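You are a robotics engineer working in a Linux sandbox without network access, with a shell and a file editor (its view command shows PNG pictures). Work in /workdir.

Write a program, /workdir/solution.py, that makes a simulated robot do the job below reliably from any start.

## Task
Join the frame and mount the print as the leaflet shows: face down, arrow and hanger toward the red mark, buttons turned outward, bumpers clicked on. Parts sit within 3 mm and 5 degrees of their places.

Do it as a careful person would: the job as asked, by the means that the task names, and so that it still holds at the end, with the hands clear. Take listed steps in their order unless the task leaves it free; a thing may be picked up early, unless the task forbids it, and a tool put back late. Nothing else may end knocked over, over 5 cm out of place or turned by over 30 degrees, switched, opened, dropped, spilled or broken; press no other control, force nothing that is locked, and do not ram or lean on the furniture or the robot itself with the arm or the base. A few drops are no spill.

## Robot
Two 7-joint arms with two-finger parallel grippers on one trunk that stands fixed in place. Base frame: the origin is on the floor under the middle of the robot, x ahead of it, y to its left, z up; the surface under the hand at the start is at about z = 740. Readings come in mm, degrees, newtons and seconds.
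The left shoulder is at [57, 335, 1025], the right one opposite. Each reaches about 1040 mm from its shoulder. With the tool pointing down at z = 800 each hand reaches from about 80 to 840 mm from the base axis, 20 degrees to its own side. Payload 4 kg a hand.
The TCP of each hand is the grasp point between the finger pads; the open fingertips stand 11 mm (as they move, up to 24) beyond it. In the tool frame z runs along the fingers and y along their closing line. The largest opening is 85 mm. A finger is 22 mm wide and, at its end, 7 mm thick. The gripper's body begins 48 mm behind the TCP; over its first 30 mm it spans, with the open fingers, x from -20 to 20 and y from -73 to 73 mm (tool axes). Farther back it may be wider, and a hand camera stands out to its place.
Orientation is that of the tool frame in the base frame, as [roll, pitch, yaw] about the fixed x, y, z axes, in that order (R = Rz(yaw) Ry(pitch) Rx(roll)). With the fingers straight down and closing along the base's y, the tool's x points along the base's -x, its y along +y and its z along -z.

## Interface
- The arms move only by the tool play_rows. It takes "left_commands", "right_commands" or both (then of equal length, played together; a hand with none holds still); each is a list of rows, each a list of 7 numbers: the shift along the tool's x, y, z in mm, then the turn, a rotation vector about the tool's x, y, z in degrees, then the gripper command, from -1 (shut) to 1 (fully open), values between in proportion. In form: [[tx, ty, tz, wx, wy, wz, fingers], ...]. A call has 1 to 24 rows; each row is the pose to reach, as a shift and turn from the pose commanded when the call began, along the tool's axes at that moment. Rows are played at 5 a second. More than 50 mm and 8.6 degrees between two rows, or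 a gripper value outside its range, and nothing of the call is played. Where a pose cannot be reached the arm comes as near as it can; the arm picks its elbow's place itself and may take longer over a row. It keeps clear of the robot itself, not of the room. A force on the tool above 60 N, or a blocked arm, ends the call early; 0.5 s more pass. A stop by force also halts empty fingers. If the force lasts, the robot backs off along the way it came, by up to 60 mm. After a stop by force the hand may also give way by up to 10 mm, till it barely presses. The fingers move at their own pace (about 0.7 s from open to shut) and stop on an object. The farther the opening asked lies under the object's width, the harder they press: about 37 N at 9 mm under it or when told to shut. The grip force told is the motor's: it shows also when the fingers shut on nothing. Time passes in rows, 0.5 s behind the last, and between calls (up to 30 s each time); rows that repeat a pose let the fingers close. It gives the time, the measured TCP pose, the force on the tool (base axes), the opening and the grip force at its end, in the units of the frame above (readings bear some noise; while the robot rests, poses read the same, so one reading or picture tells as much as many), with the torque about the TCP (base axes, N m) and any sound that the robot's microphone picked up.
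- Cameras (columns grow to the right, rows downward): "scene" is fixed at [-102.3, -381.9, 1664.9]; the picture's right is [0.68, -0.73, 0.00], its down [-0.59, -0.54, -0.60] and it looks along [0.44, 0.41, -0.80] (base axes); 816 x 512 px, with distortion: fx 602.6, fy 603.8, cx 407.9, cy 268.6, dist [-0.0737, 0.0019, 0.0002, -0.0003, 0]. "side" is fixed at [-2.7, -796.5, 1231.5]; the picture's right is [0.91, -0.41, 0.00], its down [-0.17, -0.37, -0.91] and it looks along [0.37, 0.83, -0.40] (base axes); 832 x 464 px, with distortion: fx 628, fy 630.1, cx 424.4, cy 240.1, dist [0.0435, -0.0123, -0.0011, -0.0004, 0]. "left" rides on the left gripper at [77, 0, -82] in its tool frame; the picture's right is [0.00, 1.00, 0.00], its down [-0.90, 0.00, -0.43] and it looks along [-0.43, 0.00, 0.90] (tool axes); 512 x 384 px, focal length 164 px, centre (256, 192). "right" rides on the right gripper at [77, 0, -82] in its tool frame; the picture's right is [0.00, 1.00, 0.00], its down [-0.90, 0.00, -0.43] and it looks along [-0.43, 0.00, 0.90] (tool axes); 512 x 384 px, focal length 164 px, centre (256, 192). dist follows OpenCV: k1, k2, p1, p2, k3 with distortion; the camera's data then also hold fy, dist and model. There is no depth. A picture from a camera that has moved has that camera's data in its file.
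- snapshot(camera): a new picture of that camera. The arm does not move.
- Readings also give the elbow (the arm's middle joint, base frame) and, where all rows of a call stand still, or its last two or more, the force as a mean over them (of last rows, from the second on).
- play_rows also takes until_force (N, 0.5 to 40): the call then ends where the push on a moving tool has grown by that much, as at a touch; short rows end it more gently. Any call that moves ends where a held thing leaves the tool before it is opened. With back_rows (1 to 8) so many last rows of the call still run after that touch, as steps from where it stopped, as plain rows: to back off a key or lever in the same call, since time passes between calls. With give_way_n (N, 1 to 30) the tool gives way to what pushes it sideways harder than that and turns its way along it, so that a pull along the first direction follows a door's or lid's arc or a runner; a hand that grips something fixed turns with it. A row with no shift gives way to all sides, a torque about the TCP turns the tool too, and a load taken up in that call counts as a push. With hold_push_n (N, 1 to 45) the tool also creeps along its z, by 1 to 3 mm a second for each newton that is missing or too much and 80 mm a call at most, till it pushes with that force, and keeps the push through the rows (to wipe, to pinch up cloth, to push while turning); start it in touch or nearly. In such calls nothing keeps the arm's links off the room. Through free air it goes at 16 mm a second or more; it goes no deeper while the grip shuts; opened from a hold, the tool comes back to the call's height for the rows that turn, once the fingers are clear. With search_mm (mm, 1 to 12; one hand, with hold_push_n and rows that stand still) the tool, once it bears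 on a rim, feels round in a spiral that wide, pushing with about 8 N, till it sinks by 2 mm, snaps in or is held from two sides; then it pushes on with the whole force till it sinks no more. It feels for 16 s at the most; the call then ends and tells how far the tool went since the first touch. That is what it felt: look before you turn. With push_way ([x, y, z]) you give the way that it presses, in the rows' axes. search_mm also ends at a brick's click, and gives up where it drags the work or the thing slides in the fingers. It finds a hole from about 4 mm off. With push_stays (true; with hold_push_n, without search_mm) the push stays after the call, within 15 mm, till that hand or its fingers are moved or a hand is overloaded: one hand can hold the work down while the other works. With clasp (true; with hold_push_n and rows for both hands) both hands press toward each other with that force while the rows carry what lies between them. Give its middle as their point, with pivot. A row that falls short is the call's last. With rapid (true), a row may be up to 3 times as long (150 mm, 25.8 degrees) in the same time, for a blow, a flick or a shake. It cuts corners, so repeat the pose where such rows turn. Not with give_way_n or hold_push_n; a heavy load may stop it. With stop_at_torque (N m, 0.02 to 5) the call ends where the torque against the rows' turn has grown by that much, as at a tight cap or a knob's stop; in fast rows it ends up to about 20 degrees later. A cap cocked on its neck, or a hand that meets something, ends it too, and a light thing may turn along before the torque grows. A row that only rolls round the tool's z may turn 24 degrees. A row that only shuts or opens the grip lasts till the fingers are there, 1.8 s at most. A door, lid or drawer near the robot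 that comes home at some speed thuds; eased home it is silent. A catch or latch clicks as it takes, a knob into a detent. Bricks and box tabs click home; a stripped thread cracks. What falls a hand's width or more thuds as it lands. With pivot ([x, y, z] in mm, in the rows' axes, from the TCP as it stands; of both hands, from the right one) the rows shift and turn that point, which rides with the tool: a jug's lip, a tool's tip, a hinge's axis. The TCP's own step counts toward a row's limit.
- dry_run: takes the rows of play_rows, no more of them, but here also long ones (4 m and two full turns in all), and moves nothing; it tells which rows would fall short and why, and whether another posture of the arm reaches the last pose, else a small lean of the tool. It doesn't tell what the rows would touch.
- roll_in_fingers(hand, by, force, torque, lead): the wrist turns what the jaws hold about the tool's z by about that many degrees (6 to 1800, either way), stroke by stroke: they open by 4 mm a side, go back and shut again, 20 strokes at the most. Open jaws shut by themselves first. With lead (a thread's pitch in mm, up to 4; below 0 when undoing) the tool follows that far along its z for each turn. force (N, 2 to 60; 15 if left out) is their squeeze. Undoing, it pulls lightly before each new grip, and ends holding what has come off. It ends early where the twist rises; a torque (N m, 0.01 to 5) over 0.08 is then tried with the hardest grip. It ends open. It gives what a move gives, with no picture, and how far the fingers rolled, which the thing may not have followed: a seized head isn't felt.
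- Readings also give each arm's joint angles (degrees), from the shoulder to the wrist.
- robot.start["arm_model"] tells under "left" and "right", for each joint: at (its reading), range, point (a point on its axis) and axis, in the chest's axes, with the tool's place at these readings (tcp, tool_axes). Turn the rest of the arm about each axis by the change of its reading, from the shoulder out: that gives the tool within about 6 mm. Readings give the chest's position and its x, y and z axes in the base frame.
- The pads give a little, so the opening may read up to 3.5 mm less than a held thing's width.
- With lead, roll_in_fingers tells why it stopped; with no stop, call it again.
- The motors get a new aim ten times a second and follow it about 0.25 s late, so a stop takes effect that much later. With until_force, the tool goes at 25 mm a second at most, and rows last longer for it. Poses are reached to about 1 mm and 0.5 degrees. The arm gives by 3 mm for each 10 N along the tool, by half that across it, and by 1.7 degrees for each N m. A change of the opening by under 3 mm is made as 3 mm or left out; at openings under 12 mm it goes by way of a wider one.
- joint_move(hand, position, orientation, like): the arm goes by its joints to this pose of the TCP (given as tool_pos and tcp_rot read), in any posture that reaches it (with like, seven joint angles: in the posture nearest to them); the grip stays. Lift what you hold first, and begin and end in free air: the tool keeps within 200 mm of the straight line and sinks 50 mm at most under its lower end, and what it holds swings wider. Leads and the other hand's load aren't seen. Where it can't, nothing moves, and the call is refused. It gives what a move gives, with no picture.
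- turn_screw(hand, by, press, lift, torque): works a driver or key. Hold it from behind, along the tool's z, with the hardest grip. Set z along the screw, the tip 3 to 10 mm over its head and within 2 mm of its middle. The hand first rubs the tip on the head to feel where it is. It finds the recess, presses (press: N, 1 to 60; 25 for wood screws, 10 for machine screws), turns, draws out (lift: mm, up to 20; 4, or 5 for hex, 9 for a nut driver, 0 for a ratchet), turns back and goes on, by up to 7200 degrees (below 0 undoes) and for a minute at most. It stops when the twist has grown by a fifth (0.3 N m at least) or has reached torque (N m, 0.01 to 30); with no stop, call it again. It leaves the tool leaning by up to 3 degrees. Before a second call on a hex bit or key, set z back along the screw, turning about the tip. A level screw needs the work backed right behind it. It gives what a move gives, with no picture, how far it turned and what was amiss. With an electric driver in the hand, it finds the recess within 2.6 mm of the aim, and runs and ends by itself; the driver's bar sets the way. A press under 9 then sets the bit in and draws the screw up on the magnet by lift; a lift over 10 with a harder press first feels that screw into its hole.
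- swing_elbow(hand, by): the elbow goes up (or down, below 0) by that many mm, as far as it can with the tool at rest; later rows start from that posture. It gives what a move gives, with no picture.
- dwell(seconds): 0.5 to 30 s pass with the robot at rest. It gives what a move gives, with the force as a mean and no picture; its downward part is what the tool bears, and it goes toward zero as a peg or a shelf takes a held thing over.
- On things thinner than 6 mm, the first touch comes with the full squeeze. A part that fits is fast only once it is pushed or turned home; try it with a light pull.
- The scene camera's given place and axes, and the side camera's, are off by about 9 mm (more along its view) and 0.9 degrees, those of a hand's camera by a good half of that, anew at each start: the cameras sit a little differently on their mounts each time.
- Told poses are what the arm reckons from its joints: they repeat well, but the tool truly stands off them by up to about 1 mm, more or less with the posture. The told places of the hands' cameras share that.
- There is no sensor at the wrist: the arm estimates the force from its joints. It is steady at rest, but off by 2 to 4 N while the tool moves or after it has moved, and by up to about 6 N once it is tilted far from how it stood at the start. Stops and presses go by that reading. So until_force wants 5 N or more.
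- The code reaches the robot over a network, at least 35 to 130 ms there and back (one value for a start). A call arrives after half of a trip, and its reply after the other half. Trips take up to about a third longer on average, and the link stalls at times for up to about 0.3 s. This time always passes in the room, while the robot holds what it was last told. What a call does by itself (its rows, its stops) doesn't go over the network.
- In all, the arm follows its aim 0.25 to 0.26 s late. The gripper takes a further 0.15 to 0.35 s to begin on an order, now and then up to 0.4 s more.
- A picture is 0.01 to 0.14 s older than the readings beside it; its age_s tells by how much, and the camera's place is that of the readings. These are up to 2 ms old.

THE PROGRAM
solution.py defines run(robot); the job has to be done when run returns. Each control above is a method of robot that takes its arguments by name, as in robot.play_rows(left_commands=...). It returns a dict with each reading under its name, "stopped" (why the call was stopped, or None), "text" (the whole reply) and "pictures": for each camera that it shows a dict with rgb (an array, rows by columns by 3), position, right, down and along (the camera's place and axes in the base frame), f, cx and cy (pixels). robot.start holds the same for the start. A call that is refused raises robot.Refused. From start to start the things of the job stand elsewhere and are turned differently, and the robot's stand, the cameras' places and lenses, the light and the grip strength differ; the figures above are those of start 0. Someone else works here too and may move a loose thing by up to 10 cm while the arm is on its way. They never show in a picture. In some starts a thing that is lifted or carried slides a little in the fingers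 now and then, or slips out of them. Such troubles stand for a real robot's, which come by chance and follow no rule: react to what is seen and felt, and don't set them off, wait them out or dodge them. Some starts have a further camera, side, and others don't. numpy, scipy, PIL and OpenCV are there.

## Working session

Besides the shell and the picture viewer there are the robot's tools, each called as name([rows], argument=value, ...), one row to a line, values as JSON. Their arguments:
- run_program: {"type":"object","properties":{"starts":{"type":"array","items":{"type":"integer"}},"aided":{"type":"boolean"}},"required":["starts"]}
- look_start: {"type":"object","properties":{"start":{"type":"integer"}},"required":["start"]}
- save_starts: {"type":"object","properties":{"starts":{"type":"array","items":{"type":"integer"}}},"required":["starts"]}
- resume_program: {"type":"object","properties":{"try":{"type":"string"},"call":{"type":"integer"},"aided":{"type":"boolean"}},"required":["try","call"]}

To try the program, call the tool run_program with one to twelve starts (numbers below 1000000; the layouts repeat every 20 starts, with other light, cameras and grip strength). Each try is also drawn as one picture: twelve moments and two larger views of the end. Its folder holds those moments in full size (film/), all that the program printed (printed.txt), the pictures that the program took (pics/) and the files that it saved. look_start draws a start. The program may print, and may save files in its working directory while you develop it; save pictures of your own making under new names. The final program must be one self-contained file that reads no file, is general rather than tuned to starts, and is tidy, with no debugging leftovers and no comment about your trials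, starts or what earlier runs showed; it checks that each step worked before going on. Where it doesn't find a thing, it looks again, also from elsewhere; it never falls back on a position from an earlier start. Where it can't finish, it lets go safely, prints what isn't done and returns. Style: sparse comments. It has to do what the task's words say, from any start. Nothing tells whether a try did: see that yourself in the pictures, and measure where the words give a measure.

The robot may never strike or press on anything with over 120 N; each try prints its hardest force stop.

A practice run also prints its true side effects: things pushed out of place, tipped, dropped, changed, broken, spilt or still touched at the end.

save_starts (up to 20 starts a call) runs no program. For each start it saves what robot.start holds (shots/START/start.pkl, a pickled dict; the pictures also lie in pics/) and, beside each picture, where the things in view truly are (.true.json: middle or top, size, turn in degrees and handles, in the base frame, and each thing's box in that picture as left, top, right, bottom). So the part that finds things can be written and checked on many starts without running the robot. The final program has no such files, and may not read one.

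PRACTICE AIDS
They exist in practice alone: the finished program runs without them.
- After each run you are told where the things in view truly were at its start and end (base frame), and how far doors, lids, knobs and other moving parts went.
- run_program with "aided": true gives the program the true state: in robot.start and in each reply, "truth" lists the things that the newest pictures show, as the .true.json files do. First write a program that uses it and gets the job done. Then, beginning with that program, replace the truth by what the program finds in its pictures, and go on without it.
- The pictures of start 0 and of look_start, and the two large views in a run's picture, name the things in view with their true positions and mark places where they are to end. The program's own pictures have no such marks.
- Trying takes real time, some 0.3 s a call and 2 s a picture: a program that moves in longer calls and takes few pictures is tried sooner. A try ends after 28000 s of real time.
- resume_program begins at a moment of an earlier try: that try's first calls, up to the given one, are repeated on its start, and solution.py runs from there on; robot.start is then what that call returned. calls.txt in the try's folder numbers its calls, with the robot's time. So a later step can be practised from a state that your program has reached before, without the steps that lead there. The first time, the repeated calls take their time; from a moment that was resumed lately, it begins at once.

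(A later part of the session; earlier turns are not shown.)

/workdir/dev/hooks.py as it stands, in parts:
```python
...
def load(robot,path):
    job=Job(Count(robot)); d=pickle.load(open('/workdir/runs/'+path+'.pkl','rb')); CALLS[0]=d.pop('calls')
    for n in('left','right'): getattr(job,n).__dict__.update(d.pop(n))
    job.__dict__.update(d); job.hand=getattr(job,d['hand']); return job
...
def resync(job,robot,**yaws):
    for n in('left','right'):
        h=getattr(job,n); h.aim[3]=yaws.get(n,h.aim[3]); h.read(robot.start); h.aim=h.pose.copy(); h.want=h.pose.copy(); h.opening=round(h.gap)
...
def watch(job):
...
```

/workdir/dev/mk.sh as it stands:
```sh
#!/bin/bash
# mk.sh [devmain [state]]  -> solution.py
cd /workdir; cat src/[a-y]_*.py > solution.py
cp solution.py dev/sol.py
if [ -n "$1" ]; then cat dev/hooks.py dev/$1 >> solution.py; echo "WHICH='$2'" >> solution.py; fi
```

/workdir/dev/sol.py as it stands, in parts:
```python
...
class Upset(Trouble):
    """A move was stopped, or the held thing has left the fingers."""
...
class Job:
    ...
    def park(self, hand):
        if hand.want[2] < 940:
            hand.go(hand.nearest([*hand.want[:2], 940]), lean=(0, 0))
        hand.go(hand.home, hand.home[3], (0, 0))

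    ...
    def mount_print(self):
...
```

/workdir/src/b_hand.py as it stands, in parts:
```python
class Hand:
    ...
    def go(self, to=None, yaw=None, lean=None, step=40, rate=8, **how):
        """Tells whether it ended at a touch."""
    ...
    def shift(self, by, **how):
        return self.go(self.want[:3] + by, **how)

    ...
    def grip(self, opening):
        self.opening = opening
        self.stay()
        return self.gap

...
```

resume_program(try="047_start47", call=452, aided=true)

```text
start 47: the program ran to its end; ended at 1194 s after 387 calls; force stops 0; side effects: none; picture: runs/059_start47/film.png
truly, at the start (base frame, mm): long moulding middle [577.0, -335.0, 761.0], turned 78.0 degrees; long moulding middle [405.0, -300.0, 761.0], turned -90.0 degrees; short moulding middle [485.0, -300.0, 761.0], turned -90.0 degrees; short moulding middle [295.0, -332.0, 761.0], turned -122.0 degrees; butterfly key middle [301.0, 0.0, 758.0], turned -33.0 degrees; butterfly key middle [328.0, -100.0, 758.0], turned 79.0 degrees; butterfly key middle [338.0, 26.0, 758.0], turned -93.0 degrees; butterfly key middle [302.0, -130.0, 758.0], turned -90.0 degrees; acrylic sheet middle [302.0, 295.0, 817.0], turned -90.0 degrees; large window mount middle [388.0, 295.0, 817.0], turned -90.0 degrees; river print middle [473.0, 295.0, 817.0], turned 90.0 degrees; buttoned back middle [557.0, 295.0, 817.0], turned -90.0 degrees; wall bumper middle [318.0, 90.0, 757.0], turned -122.0 degrees; wall bumper middle [333.0, -40.0, 757.0], turned 20.0 degrees; upper right frame button middle [554.0, 253.0, 871.0], turned to -0.0 degrees (shut 90.0, open 0.0); upper left frame button middle [554.0, 333.0, 871.0], turned to -0.0 degrees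 (shut 90.0, open 0.0)
truly, at the end (base frame, mm): long moulding middle [545.0, 1.0, 771.0], turned 90.0 degrees; long moulding middle [391.0, 0.0, 771.0], turned -90.0 degrees; short moulding middle [468.0, 102.0, 771.0], turned -180.0 degrees; short moulding middle [468.0, -101.0, 771.0], turned 0.0 degrees; butterfly key middle [387.0, 106.0, 775.0], turned 45.0 degrees; butterfly key middle [549.0, -105.0, 775.0], turned -133.0 degrees; butterfly key middle [387.0, -105.0, 775.0], turned -45.0 degrees; acrylic sheet middle [468.0, 1.0, 768.0], turned -90.0 degrees; large window mount middle [467.0, 1.0, 770.0], turned -90.0 degrees; river print middle [467.0, 1.0, 771.0], turned -90.0 degrees; buttoned back middle [500.0, 44.0, 786.0], turned -121.0 degrees; wall bumper middle [318.0, 90.0, 757.0], turned -122.0 degrees; wall bumper middle [333.0, -40.0, 757.0], turned 20.0 degrees; lower left frame button middle [475.0, 107.0, 789.0], turned to 0.0 degrees (shut 90.0, open 0.0); baby t-shirt middle [735.0, 371.0, 775.0], its own corners (two of the hem, then the upper outer ends) [[767.0, 393.0, 745.0], [785.0, 324.0, 745.0], [774.0, 309.0, 745.0], [671.0, 419.0, 745.0]], the middle of its top edge [732.0, 327.0, 782.0], 22% lying open; left frame button middle [542.0, 111.0, 789.0], turned to 0.0 degrees (shut 90.0, open 0.0)
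truly, parts that move: upper right frame button turns from 90 (shut) to 0 (open) degrees: -0 at the start, -0 to -0 on the way, -0 at the end; upper left frame button turns from 90 (shut) to 0 (open) degrees: -0 at the start, -0 to -0 on the way, 0 at the end; right frame button turns from 90 (shut) to 0 (open) degrees: 0 at the start, 0 to 0 on the way, 0 at the end; left frame button turns from 90 (shut) to 0 (open) degrees: 0 at the start, 0 to 0 on the way, 0 at the end; lower right frame button turns from 90 (shut) to 0 (open) degrees: 0 at the start, 0 to 0 on the way, 0 at the end; lower left frame button turns from 90 (shut) to 0 (open) degrees: 0 at the start, 0 to 0 on the way, 0 at the end
-- acryl
seen [-168.01  287.92  816.82] [ 1.    0.   -0.01 -0.    1.   -0.03  0.01  0.03  1.  ]
acrylic sheet [-167, 290, 817] -90.0 91 [752.0, 882.0]
acrylic sheet [-165, 298, 957] -90.0 90 [890.0, 1024.0]
-- window
seen [-37.87 284.36 817.37] [ 0.73  0.   -0.68 -0.    1.   -0.    0.68  0.    0.73]
large window mount [-37, 286, 817] -90.0 47 [769.0, 866.0]
large window mount [-78, 297, 957] -90.0 90 [892.0, 1023.0]
-- print
seen [ 43.34 294.31 821.39] [ 0.78 -0.   -0.62  0.    1.    0.    0.62 -0.    0.78]
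river print [44, 295, 820] 90.0 128 [769.0, 872.0]
river print [6, 296, 956] -90.0 90 [891.0, 1022.0]
-- back
seen [ 32.39  43.79 781.6 ] [ 0.    0.02 -1.    0.51  0.86  0.02  0.86 -0.51 -0.  ]
buttoned back [32, 45, 786] -121.0 0 [781.0, 792.0]
a sheet that had slipped lies where no finger gets under it
```

```bash
cd /workdir; tail -2 runs/047_start35/calls.txt; grep -E "out of reach|leant|!!" runs/059_start47/log.txt | cut -c1-200; cat > dev/t11.py <<'E'
def run(robot):
    job=load(robot,'047_start35/state_5'); resync(job,robot,left=90,right=-90)
    job.pat='print'; watch(job)
    once=[1]; _gt=job.grip_top
    def gt(top,thick):
        if once: once.pop(); job.left.go(top+[0,0,140,0]); job.left.grip(0); job.left.lost=True; raise Upset('as it happened')
        _gt(top,thick)
    job.grip_top=gt
    job.mount_print(); job.park(job.hand)
E
dev/mk.sh t11.py
```

```text
633 893.1 s play_rows
634 893.8 s play_rows
```

resume_program(try="047_start35", call=633, aided=true)

```text
start 35: the program ran to its end; ended at 1062 s after 104 calls; force stops 0; side effects: none; picture: runs/060_start35/film.png
truly, at the start (base frame, mm): long moulding middle [569.0, -258.0, 760.0], turned 77.0 degrees; long moulding middle [355.0, -200.0, 761.0], turned -90.0 degrees; short moulding middle [408.0, -148.0, 761.0], turned 91.0 degrees; short moulding middle [269.0, -289.0, 761.0], turned 65.0 degrees; butterfly key middle [331.0, 259.0, 758.0], turned 0.0 degrees; butterfly key middle [279.0, 186.0, 758.0], turned -25.0 degrees; butterfly key middle [268.0, 16.0, 758.0], turned 50.0 degrees; butterfly key middle [550.0, 13.0, 758.0], turned 10.0 degrees; acrylic sheet middle [252.0, 395.0, 817.0], turned -90.0 degrees; large window mount middle [338.0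, 395.0, 817.0], turned -90.0 degrees; river print middle [423.0, 395.0, 817.0], turned 90.0 degrees; buttoned back middle [508.0, 395.0, 817.0], turned -90.0 degrees; wall bumper middle [260.0, 155.0, 757.0], turned 27.0 degrees; wall bumper middle [264.0, 91.0, 757.0], turned 163.0 degrees; upper right frame button middle [504.0, 353.0, 871.0], turned to -0.0 degrees (shut 90.0, open 0.0); right frame button middle [505.0, 316.0, 815.0], turned to -0.0 degrees (shut 90.0, open 0.0)
truly, at the end (base frame, mm): long moulding middle [341.0, 100.0, 771.0], turned -90.0 degrees; long moulding middle [495.0, 100.0, 771.0], turned 90.0 degrees; short moulding middle [418.0, 202.0, 771.0], turned -180.0 degrees; short moulding middle [418.0, -2.0, 771.0], turned 0.0 degrees; butterfly key middle [499.0, -6.0, 775.0], turned 46.0 degrees; butterfly key middle [337.0, 206.0, 775.0], turned 45.0 degrees; butterfly key middle [499.0, 206.0, 775.0], turned 134.0 degrees; butterfly key middle [337.0, -6.0, 775.0], turned 135.0 degrees; acrylic sheet middle [418.0, 101.0, 768.0], turned -90.0 degrees; large window mount middle [418.0, 101.0, 770.0], turned -90.0 degrees; river print middle [417.0, 101.0, 771.0], turned -90.0 degrees; buttoned back middle [508.0, 395.0, 817.0], turned -90.0 degrees; wall bumper middle [260.0, 155.0, 757.0], turned 27.0 degrees; wall bumper middle [264.0, 91.0, 757.0], turned 163.0 degrees; upper left frame button middle [505.0, 433.0, 871.0], turned to -0.0 degrees (shut 90.0, open 0.0); upper right frame button middle [505.0, 353.0, 871.0], turned to -0.0 degrees (shut 90.0, open 0.0)
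truly, parts that move: upper right frame button turns from 90 (shut) to 0 (open) degrees: -0 at the start, -0 to -0 on the way, -0 at the end; right frame button turns from 90 (shut) to 0 (open) degrees: -0 at the start, -0 to -0 on the way, 0 at the end; upper left frame button turns from 90 (shut) to 0 (open) degrees: -0 at the start, -0 to -0 on the way, -0 at the end
seen [ 43.36 294.06 821.84] [ 0.78 -0.   -0.62  0.    1.    0.    0.62 -0.    0.78]
river print [44, 294, 820] 90.0 128 [769.0, 872.0]
river print [7, 294, 956] -90.0 90 [891.0, 1022.0]
```

```bash
cd /workdir; cat > dev/t11.py <<'E'
def run(robot):
    job=load(robot,'047_start35/state_5'); resync(job,robot,left=90,right=-90)
    job.pat='print'; watch(job)
    once=[1]; _gt=job.grip_top
    def gt(top,thick):
        if once:
            once.pop(); h=job.left; h.opening=0; h.shift([0,0,30]); h.go(h.want[:3]+[-45,0,-10],lean=(0,-18)); h.grip(60); h.shift([0,0,60]); h.go(top+[0,0,140,0],lean=(0,0))
            h.grip(0); h.lost=True; raise Upset('tipped')
        _gt(top,thick)
    job.grip_top=gt
    job.mount_print(); job.park(job.hand)
E
dev/mk.sh t11.py
```

```text
(no output)
```

resume_program(try="047_start35", call=627, aided=true)

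```text
start 35: the program ran to its end; ended at 1049 s after 108 calls; force stops 0; side effects: none; picture: runs/061_start35/film.png
truly, at the start (base frame, mm): long moulding middle [569.0, -258.0, 760.0], turned 77.0 degrees; long moulding middle [355.0, -200.0, 761.0], turned -90.0 degrees; short moulding middle [408.0, -148.0, 761.0], turned 91.0 degrees; short moulding middle [269.0, -289.0, 761.0], turned 65.0 degrees; butterfly key middle [331.0, 259.0, 758.0], turned 0.0 degrees; butterfly key middle [279.0, 186.0, 758.0], turned -25.0 degrees; butterfly key middle [268.0, 16.0, 758.0], turned 50.0 degrees; butterfly key middle [550.0, 13.0, 758.0], turned 10.0 degrees; acrylic sheet middle [252.0, 395.0, 817.0], turned -90.0 degrees; large window mount middle [338.0, 395.0, 817.0], turned -90.0 degrees; river print middle [423.0, 395.0, 817.0], turned 90.0 degrees; buttoned back middle [508.0, 395.0, 817.0], turned -90.0 degrees; wall bumper middle [260.0, 155.0, 757.0], turned 27.0 degrees; wall bumper middle [264.0, 91.0, 757.0], turned 163.0 degrees; upper right frame button middle [504.0, 353.0, 871.0], turned to -0.0 degrees (shut 90.0, open 0.0); right frame button middle [505.0, 316.0, 815.0], turned to -0.0 degrees (shut 90.0, open 0.0)
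truly, at the end (base frame, mm): long moulding middle [341.0, 100.0, 771.0], turned -90.0 degrees; long moulding middle [495.0, 100.0, 771.0], turned 90.0 degrees; short moulding middle [418.0, 202.0, 771.0], turned 180.0 degrees; short moulding middle [418.0, -2.0, 771.0], turned 0.0 degrees; butterfly key middle [499.0, -6.0, 775.0], turned 46.0 degrees; butterfly key middle [337.0, 206.0, 775.0], turned 45.0 degrees; butterfly key middle [499.0, 206.0, 775.0], turned 134.0 degrees; butterfly key middle [337.0, -6.0, 775.0], turned 134.0 degrees; acrylic sheet middle [418.0, 101.0, 768.0], turned -90.0 degrees; large window mount middle [418.0, 101.0, 770.0], turned -90.0 degrees; river print middle [417.0, 101.0, 771.0], turned -90.0 degrees; buttoned back middle [507.0, 395.0, 817.0], turned -90.0 degrees; wall bumper middle [260.0, 155.0, 757.0], turned 27.0 degrees; wall bumper middle [264.0, 91.0, 757.0], turned 163.0 degrees; upper left frame button middle [503.0, 433.0, 871.0], turned to -0.0 degrees (shut 90.0, open 0.0); upper right frame button middle [503.0, 353.0, 871.0], turned to -0.0 degrees (shut 90.0, open 0.0)
truly, parts that move: upper right frame button turns from 90 (shut) to 0 (open) degrees: -0 at the start, -0 to -0 on the way, -0 at the end; right frame button turns from 90 (shut) to 0 (open) degrees: -0 at the start, -0 to -0 on the way, 0 at the end; upper left frame button turns from 90 (shut) to 0 (open) degrees: -0 at the start, -0 to -0 on the way, -0 at the end
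seen [  5.72 300.32 817.47] [ 1.   -0.   -0.02  0.    1.    0.01  0.02 -0.01  1.  ]
river print [6, 300, 817] 90.0 92 [752.0, 882.0]
river print [7, 296, 958] -90.0 90 [892.0, 1023.0]
```

```bash
cd /workdir; sed -i 's/h.go(h.want\[:3\]+\[-45,0,-10\],lean=(0,-18)); h.grip(60); h.shift(\[0,0,60\])/h.go(h.want[:3]+[-92,0,-35],lean=(0,-38)); h.grip(60); h.shift([-35,0,45])/' dev/t11.py; dev/mk.sh t11.py
```

```text
(no output)
```

resume_program(try="047_start35", call=627, aided=true)

```text
start 35: the program crashed; ended at 890 s after 7 calls; force stops 0; side effects: jf print is still touched; picture: runs/062_start35/film.png
truly, at the start (base frame, mm): long moulding middle [569.0, -258.0, 760.0], turned 77.0 degrees; long moulding middle [355.0, -200.0, 761.0], turned -90.0 degrees; short moulding middle [408.0, -148.0, 761.0], turned 91.0 degrees; short moulding middle [269.0, -289.0, 761.0], turned 65.0 degrees; butterfly key middle [331.0, 259.0, 758.0], turned 0.0 degrees; butterfly key middle [279.0, 186.0, 758.0], turned -25.0 degrees; butterfly key middle [268.0, 16.0, 758.0], turned 50.0 degrees; butterfly key middle [550.0, 13.0, 758.0], turned 10.0 degrees; acrylic sheet middle [252.0, 395.0, 817.0], turned -90.0 degrees; large window mount middle [338.0, 395.0, 817.0], turned -90.0 degrees; river print middle [423.0, 395.0, 817.0], turned 90.0 degrees; buttoned back middle [508.0, 395.0, 817.0], turned -90.0 degrees; wall bumper middle [260.0, 155.0, 757.0], turned 27.0 degrees; wall bumper middle [264.0, 91.0, 757.0], turned 163.0 degrees; upper right frame button middle [504.0, 353.0, 871.0], turned to -0.0 degrees (shut 90.0, open 0.0); right frame button middle [505.0, 316.0, 815.0], turned to -0.0 degrees (shut 90.0, open 0.0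)
truly, at the end (base frame, mm): long moulding middle [341.0, 100.0, 771.0], turned -90.0 degrees; long moulding middle [495.0, 100.0, 771.0], turned 90.0 degrees; short moulding middle [418.0, 202.0, 771.0], turned -180.0 degrees; short moulding middle [418.0, -2.0, 771.0], turned 0.0 degrees; butterfly key middle [499.0, -6.0, 775.0], turned 46.0 degrees; butterfly key middle [337.0, 206.0, 775.0], turned 45.0 degrees; butterfly key middle [499.0, 206.0, 775.0], turned 134.0 degrees; butterfly key middle [337.0, -6.0, 775.0], turned 134.0 degrees; acrylic sheet middle [418.0, 101.0, 768.0], turned -90.0 degrees; large window mount middle [418.0, 101.0, 770.0], turned -90.0 degrees; river print middle [394.0, 395.0, 830.0], turned 90.0 degrees; buttoned back middle [507.0, 395.0, 817.0], turned -90.0 degrees; wall bumper middle [260.0, 155.0, 757.0], turned 27.0 degrees; wall bumper middle [264.0, 91.0, 757.0], turned 163.0 degrees; joining jig middle [418.0, 100.0, 761.0], turned -90.0 degrees; joining board middle [387.0, 100.0, 755.0], turned -90.0 degrees
truly, parts that move: upper right frame button turns from 90 (shut) to 0 (open) degrees: -0 at the start, -0 to -0 on the way, -0 at the end; right frame button turns from 90 (shut) to 0 (open) degrees: -0 at the start, -0 to -0 on the way, -0 at the end; upper left frame button turns from 90 (shut) to 0 (open) degrees: -0 at the start, -0 to -0 on the way, -0 at the end
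Traceback (most recent call last):
  File "solution.py", line 1709, in run
    job.mount_print(); job.park(job.hand)
    ~~~~~~~~~~~~~~~^^
  File "solution.py", line 1518, in mount_print
    self.mount_sheet(1)
    ~~~~~~~~~~~~~~~~^^^
  File "solution.py", line 1508, in mount_sheet
    self.fetch_sheet(thick)
    ~~~~~~~~~~~~~~~~^^^^^^^
  File "solution.py", line 1438, in fetch_sheet
    self.grip_top(self.at(x, y, BOARD + 130), thick)
    ~~~~~~~~~~~~~^^^^^^^^^^^^^^^^^^^^^^^^^^^^^^^^^^^
  File "solution.py", line 1705, in gt
    once.pop(); h=job.left; h.opening=0; h.shift([0,0,30]); h.go(h.want[:3]+[-92,0,-35],lean=(0,-38)); h.grip(60); h.shift([-35,0,45]); h.go(top+[0,0,140,0],lean=(0,0))
                                                            ~~~~^^^^^^^^^^^^^^^^^^^^^^^^^^^^^^^^^^^^^
  File "solution.py", line 195, in go
    raise Trouble(f"the {self.name} hand cannot reach where it was sent")
<run_path>.Trouble: the left hand cannot reach where it was sent
```

```bash
cd /workdir && ls && wc -l src/*.py && cat dev/mk.sh && cat dev/none.py && cat dev/t11.py && cat dev/hooks.py
```

```text
dev
pics
runs
shots
solution.py
src
start0
view
   91 src/a_head.py
  161 src/b_hand.py
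  151 src/c_view.py
  143 src/d_shapes.py
  105 src/d_sheet.py
  108 src/d_small.py
   28 src/d_space.py
  332 src/e_job.py
  211 src/f_keys.py
  194 src/g_sheets.py
   68 src/h_back.py
   19 src/y_run.py
 1611 total
#!/bin/bash
# mk.sh [devmain [state]]  -> solution.py
cd /workdir; cat src/[a-y]_*.py > solution.py
cp solution.py dev/sol.py
if [ -n "$1" ]; then cat dev/hooks.py dev/$1 >> solution.py; echo "WHICH='$2'" >> solution.py; fi
def run(robot):
    job=load(robot,'047_start35/state_5'); resync(job,robot,left=90,right=-90)
    job.pat='print'; watch(job)
    once=[1]; _gt=job.grip_top
    def gt(top,thick):
        if once:
            once.pop(); h=job.left; h.opening=0; h.shift([0,0,30]); h.go(h.want[:3]+[-92,0,-35],lean=(0,-38)); h.grip(60); h.shift([-35,0,45]); h.go(top+[0,0,140,0],lean=(0,0))
            h.grip(0); h.lost=True; raise Upset('tipped')
        _gt(top,thick)
    job.grip_top=gt
    job.mount_print(); job.park(job.hand)

import pickle, sys, os, time as _t
np.set_printoptions(precision=2,suppress=True,linewidth=220)
def log(*a):
    with open('log.txt','a') as f: print(' '.join(str(x) for x in a).replace('  ',' ').replace('  ',' ').replace('  ',' '),file=f)
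_play=Hand.play
def play(s,poses,**how):
    goal=np.array(poses[-1])
    try: r=_play(s,poses,**how)
    except Exception as e:
        log('!!',s.name[0],goal,'pose',s.pose,repr(e)[:300]); raise
    log(f'#{CALLS[0]}',s.name[0],goal,'err',s.pose-goal,'gap',s.gap,'el',round(s.elbow),'F',s.force,'T',np.array(s.robot.last[s.name+'_torque']),how or '','TOUCH' if r else '',[l[:110] for l in s.robot.last['text'].split('\n') if not l.startswith(('time_s','left_','right_','chest','stops so')) and 'as was asked' not in l and 'joints allow' not in l] or '','q',np.array(s.robot.last[s.name+'_joint angles']).round().astype(int))
    return r
Hand.play=play
_look=Hand.look; NV=[0]; CALLS=[0]
def look(s):
    v=_look(s); NV[0]+=1
    d=dict(v.__dict__); d.pop('soft',0); d['rgb']=v.rgb.astype(np.uint8); d['free']=v.free.astype(np.uint8)
    pickle.dump(d,open(f'v{NV[0]}.pkl','wb')); log('VIEW',NV[0],s.name,v.pose); return v
Hand.look=look
class Count:
    def __init__(s,r): s.r=r; s.start=r.start; s.Refused=r.Refused
    def __getattr__(s,n):
        f=getattr(s.r,n)
        def g(**k):
            o=f(**k); CALLS[0]+=1; s.last=o; return o
        return g
def save(job,tag):
    d={k:v for k,v in job.__dict__.items() if k not in('robot','left','right','hand') and not callable(v)}; d['hand']=job.hand.name
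    for n in('left','right'): d[n]={k:v for k,v in getattr(job,n).__dict__.items() if k!='robot' and not callable(v)}
    d['calls']=CALLS[0]
    pickle.dump(d,open(f'state_{tag}.pkl','wb')); log('STATE',tag,'call',CALLS[0])
def load(robot,path):
    job=Job(Count(robot)); d=pickle.load(open('/workdir/runs/'+path+'.pkl','rb')); CALLS[0]=d.pop('calls')
    for n in('left','right'): getattr(job,n).__dict__.update(d.pop(n))
    job.__dict__.update(d); job.hand=getattr(job,d['hand']); return job
def things(job):
    if 'truth' not in job.hand.robot.start: return ''
    o=job.hand.robot.snapshot(camera=job.hand.name)
    return [(t['name'][:7],t['centre'],t.get('yaw'),t.get('tilt')) for t in o.get('truth',[]) if t.get('tilt',0)%90 and 'button'!=t['name'][-6:]]
def match(robot,pattern):
    import glob
    def off(d):
        n=pickle.load(open(d,'rb'))['calls']
        return abs(float(open(os.path.dirname(d)+'/calls.txt').read().split('\n')[n-1].split()[1])-robot.start['time_s'])
    ds=sorted(glob.glob('/workdir/runs/'+pattern+'.pkl'),key=off); log('MATCH',robot.start['time_s'],[(d[14:-4],round(off(d),2)) for d in ds[:3]])
    assert off(ds[0])<2
    return load(robot,ds[0][14:-4])

_run=run
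def run(robot):
    try: _run(Count(robot))
    except Exception:
        import traceback; log(traceback.format_exc()); raise
def resync(job,robot,**yaws):
    for n in('left','right'):
        h=getattr(job,n); h.aim[3]=yaws.get(n,h.aim[3]); h.read(robot.start); h.aim=h.pose.copy(); h.want=h.pose.copy(); h.opening=round(h.gap)
def tell(job,cam='scene',pat=('mould','key','mount','acryl')):
    o=job.hand.robot.snapshot(camera=cam); J=np.r_[job.jig[:2],0]
    print(' | '.join(f"{t['name'][:5]} {np.round(np.array(t['centre'])-J).astype(int).tolist()} {t.get('yaw')} {t.get('tilt','')}" for t in o.get('truth',[]) if any(p in t['name'] for p in pat)))
def sheet_truth(job,pat,cam='scene'):
    o=job.hand.robot.snapshot(camera=cam); J=np.r_[job.jig[:2],0]
    for t in o.get('truth',[]):
        if pat in t['name'] and 'button ' not in t['name']+' ': print(t['name'],np.round(np.array(t['centre'])-J).astype(int).tolist(),t.get('yaw'),t.get('tilt'),t.get('foot_top_z'))
def drop_after(job,name,when):
    "practice only: opens the fingers when the held hand passes a condition"
    h=getattr(job,name); base=h.play
    def p(poses,**how):
        if h.opening==0:
            for k,q in enumerate(poses):
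                if when(np.r_[local(q[:3],job.jig)[:2],q[2:]]):
                    del h.play
                    if k: base(poses[:k],**how)
                    h.opening=12; h.stay(3); h.opening=0; h.stay(); h.lost=True; h.want=h.pose.copy(); log('DROPPED',h.pose); raise Upset('dropped')
        return base(poses,**how)
    h.play=p
def watch(job):
    _sf=job.sight_fallen
    def sf(*a):
        try: r=_sf(*a); print('seen',local(r[0],job.jig+[0,0,-BRACKET,0]),r[1].T.ravel()); return r
        finally: sheet_truth(job,job.pat,'left'); save(job,'x')
    job.sight_fallen=sf
    _ts=job.take_sheet
    def ts(x,y,passed,t):
        if passed: sheet_truth(job,job.pat)
        _ts(x,y,passed,t)
    job.take_sheet=ts
```

```bash
cd /workdir && cat src/a_head.py src/b_hand.py src/c_view.py
```

```text
"""Joins a picture frame face down in its jig and mounts the print. Units: mm, degrees, N."""
from collections import namedtuple
from contextlib import suppress
from functools import cache, cached_property, partial
from itertools import product

import cv2
import numpy as np
from scipy import ndimage
from scipy.optimize import least_squares
from scipy.spatial.transform import Rotation

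TABLE = 740.0
BOARD = TABLE + 12
FLOOR = BOARD + 10
BRACKET = BOARD + 18
TOP = FLOOR + 19
LIP = FLOOR + 5
LONG, SHORT = 119.0, 94.0
BITE = 14.0
DOWN = np.diag([-1.0, 1.0, -1.0])
POSTURE = [-20, 15, -35, 90, 10, 80, 90]
SLACK = np.array([1.2, 1.2, 1.2, 0.4, 0.4, 0.4])


class Trouble(Exception):
    """A step cannot be finished."""


class Upset(Trouble):
    """A move was stopped, or the held thing has left the fingers."""


def turn(v):
    return Rotation.from_rotvec(v, degrees=True).as_matrix()


def rotvec(R):
    return Rotation.from_matrix(R).as_rotvec(degrees=True)


def rz(a):
    c, s = np.cos(np.radians(a)), np.sin(np.radians(a))
    return np.array([[c, -s, 0], [s, c, 0], [0, 0, 1.0]])


def wrap(a, period=360.0):
    return (a + period / 2) % period - period / 2


def axes(pose):
    """A pose is x, y, z, the yaw of the upright tool, and its lean about the base's x and y."""
    return turn([pose[4], pose[5], 0]) @ rz(pose[3]) @ DOWN


def angles(R, near):
    """The yaw and lean of these tool axes, with the yaw next to near."""
    hinge = np.cross([0, 0, -1.0], R[:, 2])
    size = np.linalg.norm(hinge)
    lean = hinge / max(size, 1e-9) * np.degrees(np.arctan2(size, -R[2, 2]))
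    return near + wrap(rotvec(turn(lean).T @ R @ DOWN)[2] - near), lean[:2]


def placed(points, at):
    return np.asarray(points, float) @ rz(at[3]).T + at[:3]


def local(points, at):
    return (np.asarray(points, float) - at[:3]) @ rz(at[3])


def beside(at, x, y, z, yaw=0.0):
    return np.r_[placed([x, y, z], at), at[3] + yaw]


def box(xs, ys, zs):
    return np.array([[x, y, z] for z in zs for x in xs for y in ys], float)


def tip(gap):
    """How far the fingertips stand beyond the TCP at this opening."""
    return 23.8 - 57.15 * (1 - np.sqrt(1 - ((gap / 2 - 4.8) / 57.15) ** 2))


def bearing(a, b):
    return np.degrees(np.arctan2(b[1] - a[1], b[0] - a[0]))


def apart(a, b):
    return np.linalg.norm(np.subtract(a[:2], b[:2]))



class Hand:
    """One arm. want is the pose last asked for, aim the commanded pose as far as it is known, pose the measured one."""

    def __init__(self, robot, name):
        self.robot, self.name, self.side = robot, name, 1 if name == "left" else -1
        model = robot.start["arm_model"][name]
        joints = np.array(model["point"])
        self.shoulder = robot.start["chest position"] + joints[1]
        self.wrist = np.linalg.norm(model["tcp"] - joints[5])
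        self.reach = np.linalg.norm(joints[3] - joints[1]) + np.linalg.norm(joints[5] - joints[3]) - 30
        self.gain, self.mount, self.datum, self.aim = np.ones(3), np.zeros(6), np.zeros(3), np.zeros(6)
        self.home = np.array([420, 430 * self.side, 1070, 90 * self.side, 0, 0])
        self.heard, self.lost = "", False
        self.read(robot.start)
        self.aim, self.want = self.pose.copy(), self.pose.copy()
        self.opening = min(self.gap, 85.0)

    def read(self, reply):
        R = Rotation.from_euler("xyz", reply[self.name + "_tcp_rot"], degrees=True).as_matrix()
        self.pose = np.r_[reply[self.name + "_tool_pos"] - self.datum, *angles(R, self.aim[3])]
        self.gap, self.elbow = reply[self.name + "_finger_gap"], reply[self.name + "_elbow"][2]
        self.force = np.array(reply[self.name + "_wrist_force"])
        self.heard += "".join(line for line in reply["text"].splitlines() if line.startswith("heard"))

    def rebase(self, by):
        self.datum += by
        for pose in self.want, self.aim, self.pose:
            pose[:3] -= by

    def margin(self, point, lean=(0, 0)):
        """How far the tool at this point is from the ends of the arm's reach."""
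        span = np.linalg.norm(point[:3] + self.wrist * turn([*lean[:2], 0])[:, 2] - self.shoulder)
        return min(self.reach - span, span - 275)

    def nearest(self, point, lean=(0, 0)):
        point = np.array(point[:3], float)
        out = np.r_[(point - self.shoulder)[:2], 0] / apart(point, self.shoulder)
        return min((point + d * out for d in range(-300, 301, 5) if self.margin(point + d * out, lean) >= 0),
                   key=lambda p: apart(p, point), default=point)

    def twist(self, yaw):
        """How far this yaw is from the middle of the wrist's range; 150 can be reached."""
        return abs(yaw - 135 * self.side)

    def yaws(self, yaw, period):
        """The equal yaws that the wrist can take, nearest to the present one first."""
        first = self.want[3] + wrap(yaw - self.want[3], period)
        return sorted((a for a in first + period * np.arange(-6, 7) if self.twist(a) <= 150), key=lambda a: abs(a - self.want[3]))

    def rows(self, poses):
        R, grip = axes(self.aim), float(np.clip(2 * self.opening / 85 - 1, -1, 1))
        return [[*map(float, R.T @ (q[:3] - self.aim[:3])), *map(float, rotvec(R.T @ axes(q))), grip] for q in poses]

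    def play(self, poses, bears=False, **how):
        """Goes through the poses; tells whether a touch that was asked for ended it."""
        while len(poses):
            part, poses = np.array(poses[:20]), poses[20:]
            reply = self.robot.play_rows(**{self.name + "_commands": self.rows(part)}, **how)
            far = np.abs(part[-1] - self.aim).max() > 12
            self.aim = part[-1].copy()
            self.read(reply)
            why, off = reply["stopped"] or "", self.pose - self.aim
            free = not bears and not how
            if free and not why and np.linalg.norm(self.force) > 10 and np.linalg.norm(off[:3]) > 3:
                self.want = self.pose.copy()
                raise Upset(f"the {self.name} hand met something")
            if why or "hold_push_n" in how:
                self.aim = self.pose.copy()
                self.want[:3] = self.pose[:3]
            elif free and (far or np.abs(off).max() > 3):
                self.aim += off - 0.7 * np.clip(off, -SLACK, SLACK)
            self.lost = "left the tool" in why
            if self.lost and self.opening > 0:
                break
            if "as was asked" in why and not self.lost:
                return True
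            if why:
                self.want = self.pose.copy()
                raise Upset(f"the {self.name} hand was stopped: {why}")
            if np.abs(self.aim - part[-1]).max() > 10:
                break
        return False

    def go(self, to=None, yaw=None, lean=None, step=40, rate=8, **how):
        """Tells whether it ended at a touch."""
        if to is not None:
            self.want[:3] = to[:3]
        if yaw is not None:
            self.want[3] = yaw
        if lean is not None:
            self.want[4:] = lean
        goal = self.want.copy()
        for last in False, False, True:
            way, before = goal - self.aim, self.pose
            n = max(1, int(np.ceil(max(np.linalg.norm(way[:3]) / step, (abs(way[3]) + np.linalg.norm(way[4:])) / rate))))
            self.want = goal.copy()
            if self.play([self.aim + way * k / n for k in range(1, n + 1)], **how):
                if last or np.linalg.norm((self.pose - before)[:3]) < 2:  # the force reading is noisy: a touch has to repeat
                    return True
            elif how or np.abs(self.pose - goal).max() < 4:
                return False
        raise Trouble(f"the {self.name} hand cannot reach where it was sent")

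    def unfold(self, pose):
        """Goes to a pose in a posture that leaves the wrist its whole range."""
        self.want = np.array(pose, float)
        euler = Rotation.from_matrix(axes(self.want)).as_euler("xyz", degrees=True)
        reply = self.robot.joint_move(hand=self.name, position=(self.want[:3] + self.datum).tolist(), orientation=euler.tolist(), like=POSTURE)
        self.aim = self.want.copy()
        self.read(reply)
        self.aim = self.pose.copy()

    def keep_elbow(self, low, high):
        by = float(np.clip(self.elbow, low, high) - self.elbow)
        if abs(by) > 20:
            self.read(self.robot.swing_elbow(hand=self.name, by=by))

    def height(self, z, **how):
        return self.go([*self.want[:2], z], **how)

    def shift(self, by, **how):
        return self.go(self.want[:3] + by, **how)

    def carry(self, grip, place, tilt=(0, 0), **how):
        """Brings the held thing, which lies at grip from the upright tool, to a place; tilt is about the place's x and y."""
        yaw = self.want[3] + wrap(place[3] - grip[3] - self.want[3])
        lean = rz(place[3])[:, :2] @ tilt
        return self.go(place[:3] - turn(lean) @ rz(yaw) @ grip[:3], yaw, lean[:2], **how)

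    def bring(self, point, to, R, **how):
        """Turns the tool to the axes R and takes a point, given in its axes, to a place."""
        return self.go(to[:3] - R @ point, *angles(R, self.want[3]), **how)

    def stay(self, rows=1, **how):
        return self.play([self.aim] * rows, bears=True, **how)

    def grip(self, opening):
        self.opening = opening
        self.stay()
        return self.gap

    def settle(self, to, yaw=None, within=0.6, tries=3):
        """Goes there and corrects the sideways error that the readings show."""
        self.go(to, yaw)
        for _ in range(tries):
            if apart(self.pose, to) <= within:
                break
            self.shift(np.r_[0.8 * (np.asarray(to[:2]) - self.pose[:2]), 0])

    def let_go(self):
        """Sets down whatever it may hold where it is, and rises."""
        if self.opening == 0 and self.gap > 0.5 and not self.lost:
            self.height(TABLE + 25, step=4, until_force=8)
        self.grip(min(max(self.gap + 14, 26), 85))
        self.height(max(self.want[2] + 30, 850))

    def look(self):
        self.read(self.robot.dwell(seconds=0.5))
        return View(self.robot.snapshot(camera=self.name)["pictures"][self.name], self)

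class View:
    """A picture of a hand's camera, with its colours and its place corrected."""

    def __init__(self, picture, hand):
        self.rgb = balanced(picture["rgb"], hand.gain)
        self.f, self.centre = picture["f"], np.array([picture["cx"], picture["cy"]]) - 0.5
        self.told = picture["position"] - hand.datum, np.c_[picture["right"], picture["down"], picture["along"]]
        self.pose, self.gap = hand.pose.copy(), hand.gap
        self.pose[:3] = self.told[0] - axes(self.pose) @ [77, 0, -82]
        self.remount(hand.mount)
        self.mask_fingers(3 if hand.mount.any() else 8)

    def remount(self, mount):
        self.eye = self.told[0] + self.told[1] @ mount[:3]
        self.frame = self.told[1] @ turn(mount[3:])

    def mask_fingers(self, m):
        t, g = tip(self.gap), self.gap / 2
        parts = [box((-20, 14 + m), (-40, 40), (-52 + m, -70))]
        for k in 1, -1:
            xs = -11 - m, 11 + m
            parts.append(np.r_[box(xs, (k * (g - m), k * (g + 8 + m)), [t + m]), box(xs, (k * (g - m), k * (g + 16 + m)), [t - 40])])
            parts.append(np.r_[box((-17 - m, 17 + m), (k * (g - m), k * (g + 28)), [t - 36]), box((-22, 22), (k * (8 - m), k * 80), [-62])])
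        self.free = np.float32(~self.cover([self.pose[:3] + part @ axes(self.pose).T for part in parts]))
        self.free[345:] = 0

    @cached_property
    def soft(self):
        return cv2.GaussianBlur(self.rgb, (0, 0), 0.7)

    def cover(self, bodies):
        """The pixels that these convex bodies fill."""
        mask = np.zeros(self.rgb.shape[:2], np.uint8)
        for body in bodies:
            corners = np.round(16 * np.clip(self.pix(body), -2e4, 2e4)).astype(np.int32)
            cv2.fillConvexPoly(mask, cv2.convexHull(corners), 1, shift=4)
        return mask > 0

    def pix(self, points):
        d = (np.asarray(points, float) - self.eye) @ self.frame
        return self.centre + self.f * d[..., :2] / np.maximum(d[..., 2:], 1e-3)

    def ground(self, uv, z):
        ray = (uv - self.centre) / self.f @ self.frame[:, :2].T + self.frame[:, 2]
        return self.eye + ray * (z - self.eye[2]) / np.minimum(ray[..., 2:], -1e-3)

    def plan(self, image, at, half, res):
        """The picture laid on the level plane through at; the first index runs along its x."""
        xs, ys = (np.arange(-h, h + res / 2, res) for h in half)
        grid = np.stack([*np.meshgrid(xs, ys, indexing="ij"), np.zeros((len(xs), len(ys)))], -1)
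        uv = self.pix(placed(grid, at))
        return sample(image, uv), sample(self.free, uv) > 0.99, grid

    def edges(self, lines, image, reach, least):
        """Finds where the image falls off to the right of each line. Gives line, column, row, and the probes' count."""
        found, probes = [np.zeros((0, 3))], 0
        ks = np.arange(-reach - 2, reach + 2.01, 0.5)
        for i, (a, b) in enumerate(self.pix(lines)):
            length = np.linalg.norm(b - a)
            if not 3 < length < 3000:
                continue
            e = (b - a) / length
            n = np.array([-e[1], e[0]])
            mid = a + np.linspace(1.5, length - 1.5, int((length - 3) / 2) + 1)[:, None] * e
            uv = mid[:, None] + ks[:, None] * n
            seen = sample(self.free, uv).min(1) > 0.99
            fall = -2 * ndimage.gaussian_filter1d(sum(sample(image, uv + w * e) for w in (-0.7, 0, 0.7)) / 3, 1.2, order=1)
            j = 4 + fall[:, 4:-4].argmax(1)
            before, peak, after = (fall[np.arange(len(j)), j + d] for d in (-1, 0, 1))
            d = ks[j] + 0.25 * (before - after) / np.minimum(before - 2 * peak + after, -1e-6)
            good = seen & (peak > least) & (peak >= before) & (peak >= after)
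            found.append(np.c_[np.full(len(j), i), mid + d[:, None] * n][good])
            probes += seen.sum()
        return np.concatenate(found), probes

    def misfit(self, lines, found):
        uv = self.pix(lines)[found[:, 0].astype(int)]
        e, q = uv[:, 1] - uv[:, 0], found[:, 1:] - uv[:, 0]
        return (e[:, 0] * q[:, 1] - e[:, 1] * q[:, 0]) / np.linalg.norm(e, axis=1)


def balanced(raw, gain):
    """Overexposed channels are made up from the others, so that white stays white and wood stays warm."""
    rgb, full = raw * gain, raw > 250
    rgb = np.where(full, rgb.max(2, keepdims=True), rgb)
    red, green, blue = rgb.transpose(2, 0, 1)
    red[:] = np.maximum(red, full[..., 0] * green * np.sqrt(green / (blue + 1)))
    rgb[full.all(2)] = 255
    return np.float32(np.minimum(rgb, 255))


def sample(image, uv):
    uv = np.clip(uv, -9, 9999).astype(np.float32)
    return cv2.remap(image, uv[..., 0], uv[..., 1], cv2.INTER_LINEAR)


def pale(view):
    return view.rgb.min(2)


def blue(view):
    return view.rgb[..., 2] - (view.rgb[..., 0] + view.rgb[..., 1]) / 2


def ruddy(view):
    return view.rgb @ np.float32([1, -1.55, 0.55])


def dark(view):
    return -view.rgb.max(2)


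def tints(view, blur=0.8):
    """Log brightness, and the logs of red over green and of green over blue."""
    r, g, b = np.log(cv2.GaussianBlur(view.rgb, (0, 0), blur) + 6).transpose(2, 0, 1)
    return np.dstack([g, r - g, g - b])


def loop(n, first=0):
    return first + np.c_[np.arange(n), np.roll(np.arange(n), -1)]


def hull(view, points):
    order = cv2.convexHull(view.pix(points).astype(np.float32), returnPoints=False, clockwise=True)[:, 0]
    return np.c_[order, np.roll(order, -1)]


def fit(views, shape, guess, spread, feature, reaches, pairs=hull, least=3.0):
    """Fits shape(x) to the edges in the views. Gives x and the share of the outline that was found."""
    guess, spread = np.array(guess, float), np.array(spread, float)
    x, loose = guess.copy(), spread > 0
    images = [feature(v) for v in views]
    for reach in reaches:
        points = shape(x)
        links = [pairs(v, points) if callable(pairs) else pairs for v in views]
        found, probes = zip(*[v.edges(points[k], im, reach, least) for v, k, im in zip(views, links, images)])
        soft = max(0.35, reach / 5)

        def errors(y):
            x[loose] = y
            points = shape(x)
            return np.concatenate([v.misfit(points[k], f) for v, k, f in zip(views, links, found)])

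        def cost(y):
            e = errors(y)
            return np.r_[np.sign(e) * soft * np.sqrt(np.log1p((e / soft) ** 2)), 0.6 * (y - guess[loose]) / spread[loose]]

        e = errors(least_squares(cost, x[loose], max_nfev=40, x_scale=spread[loose]).x)
    return x, np.sum(np.abs(e) < 0.9) / max(sum(probes), 12)
```

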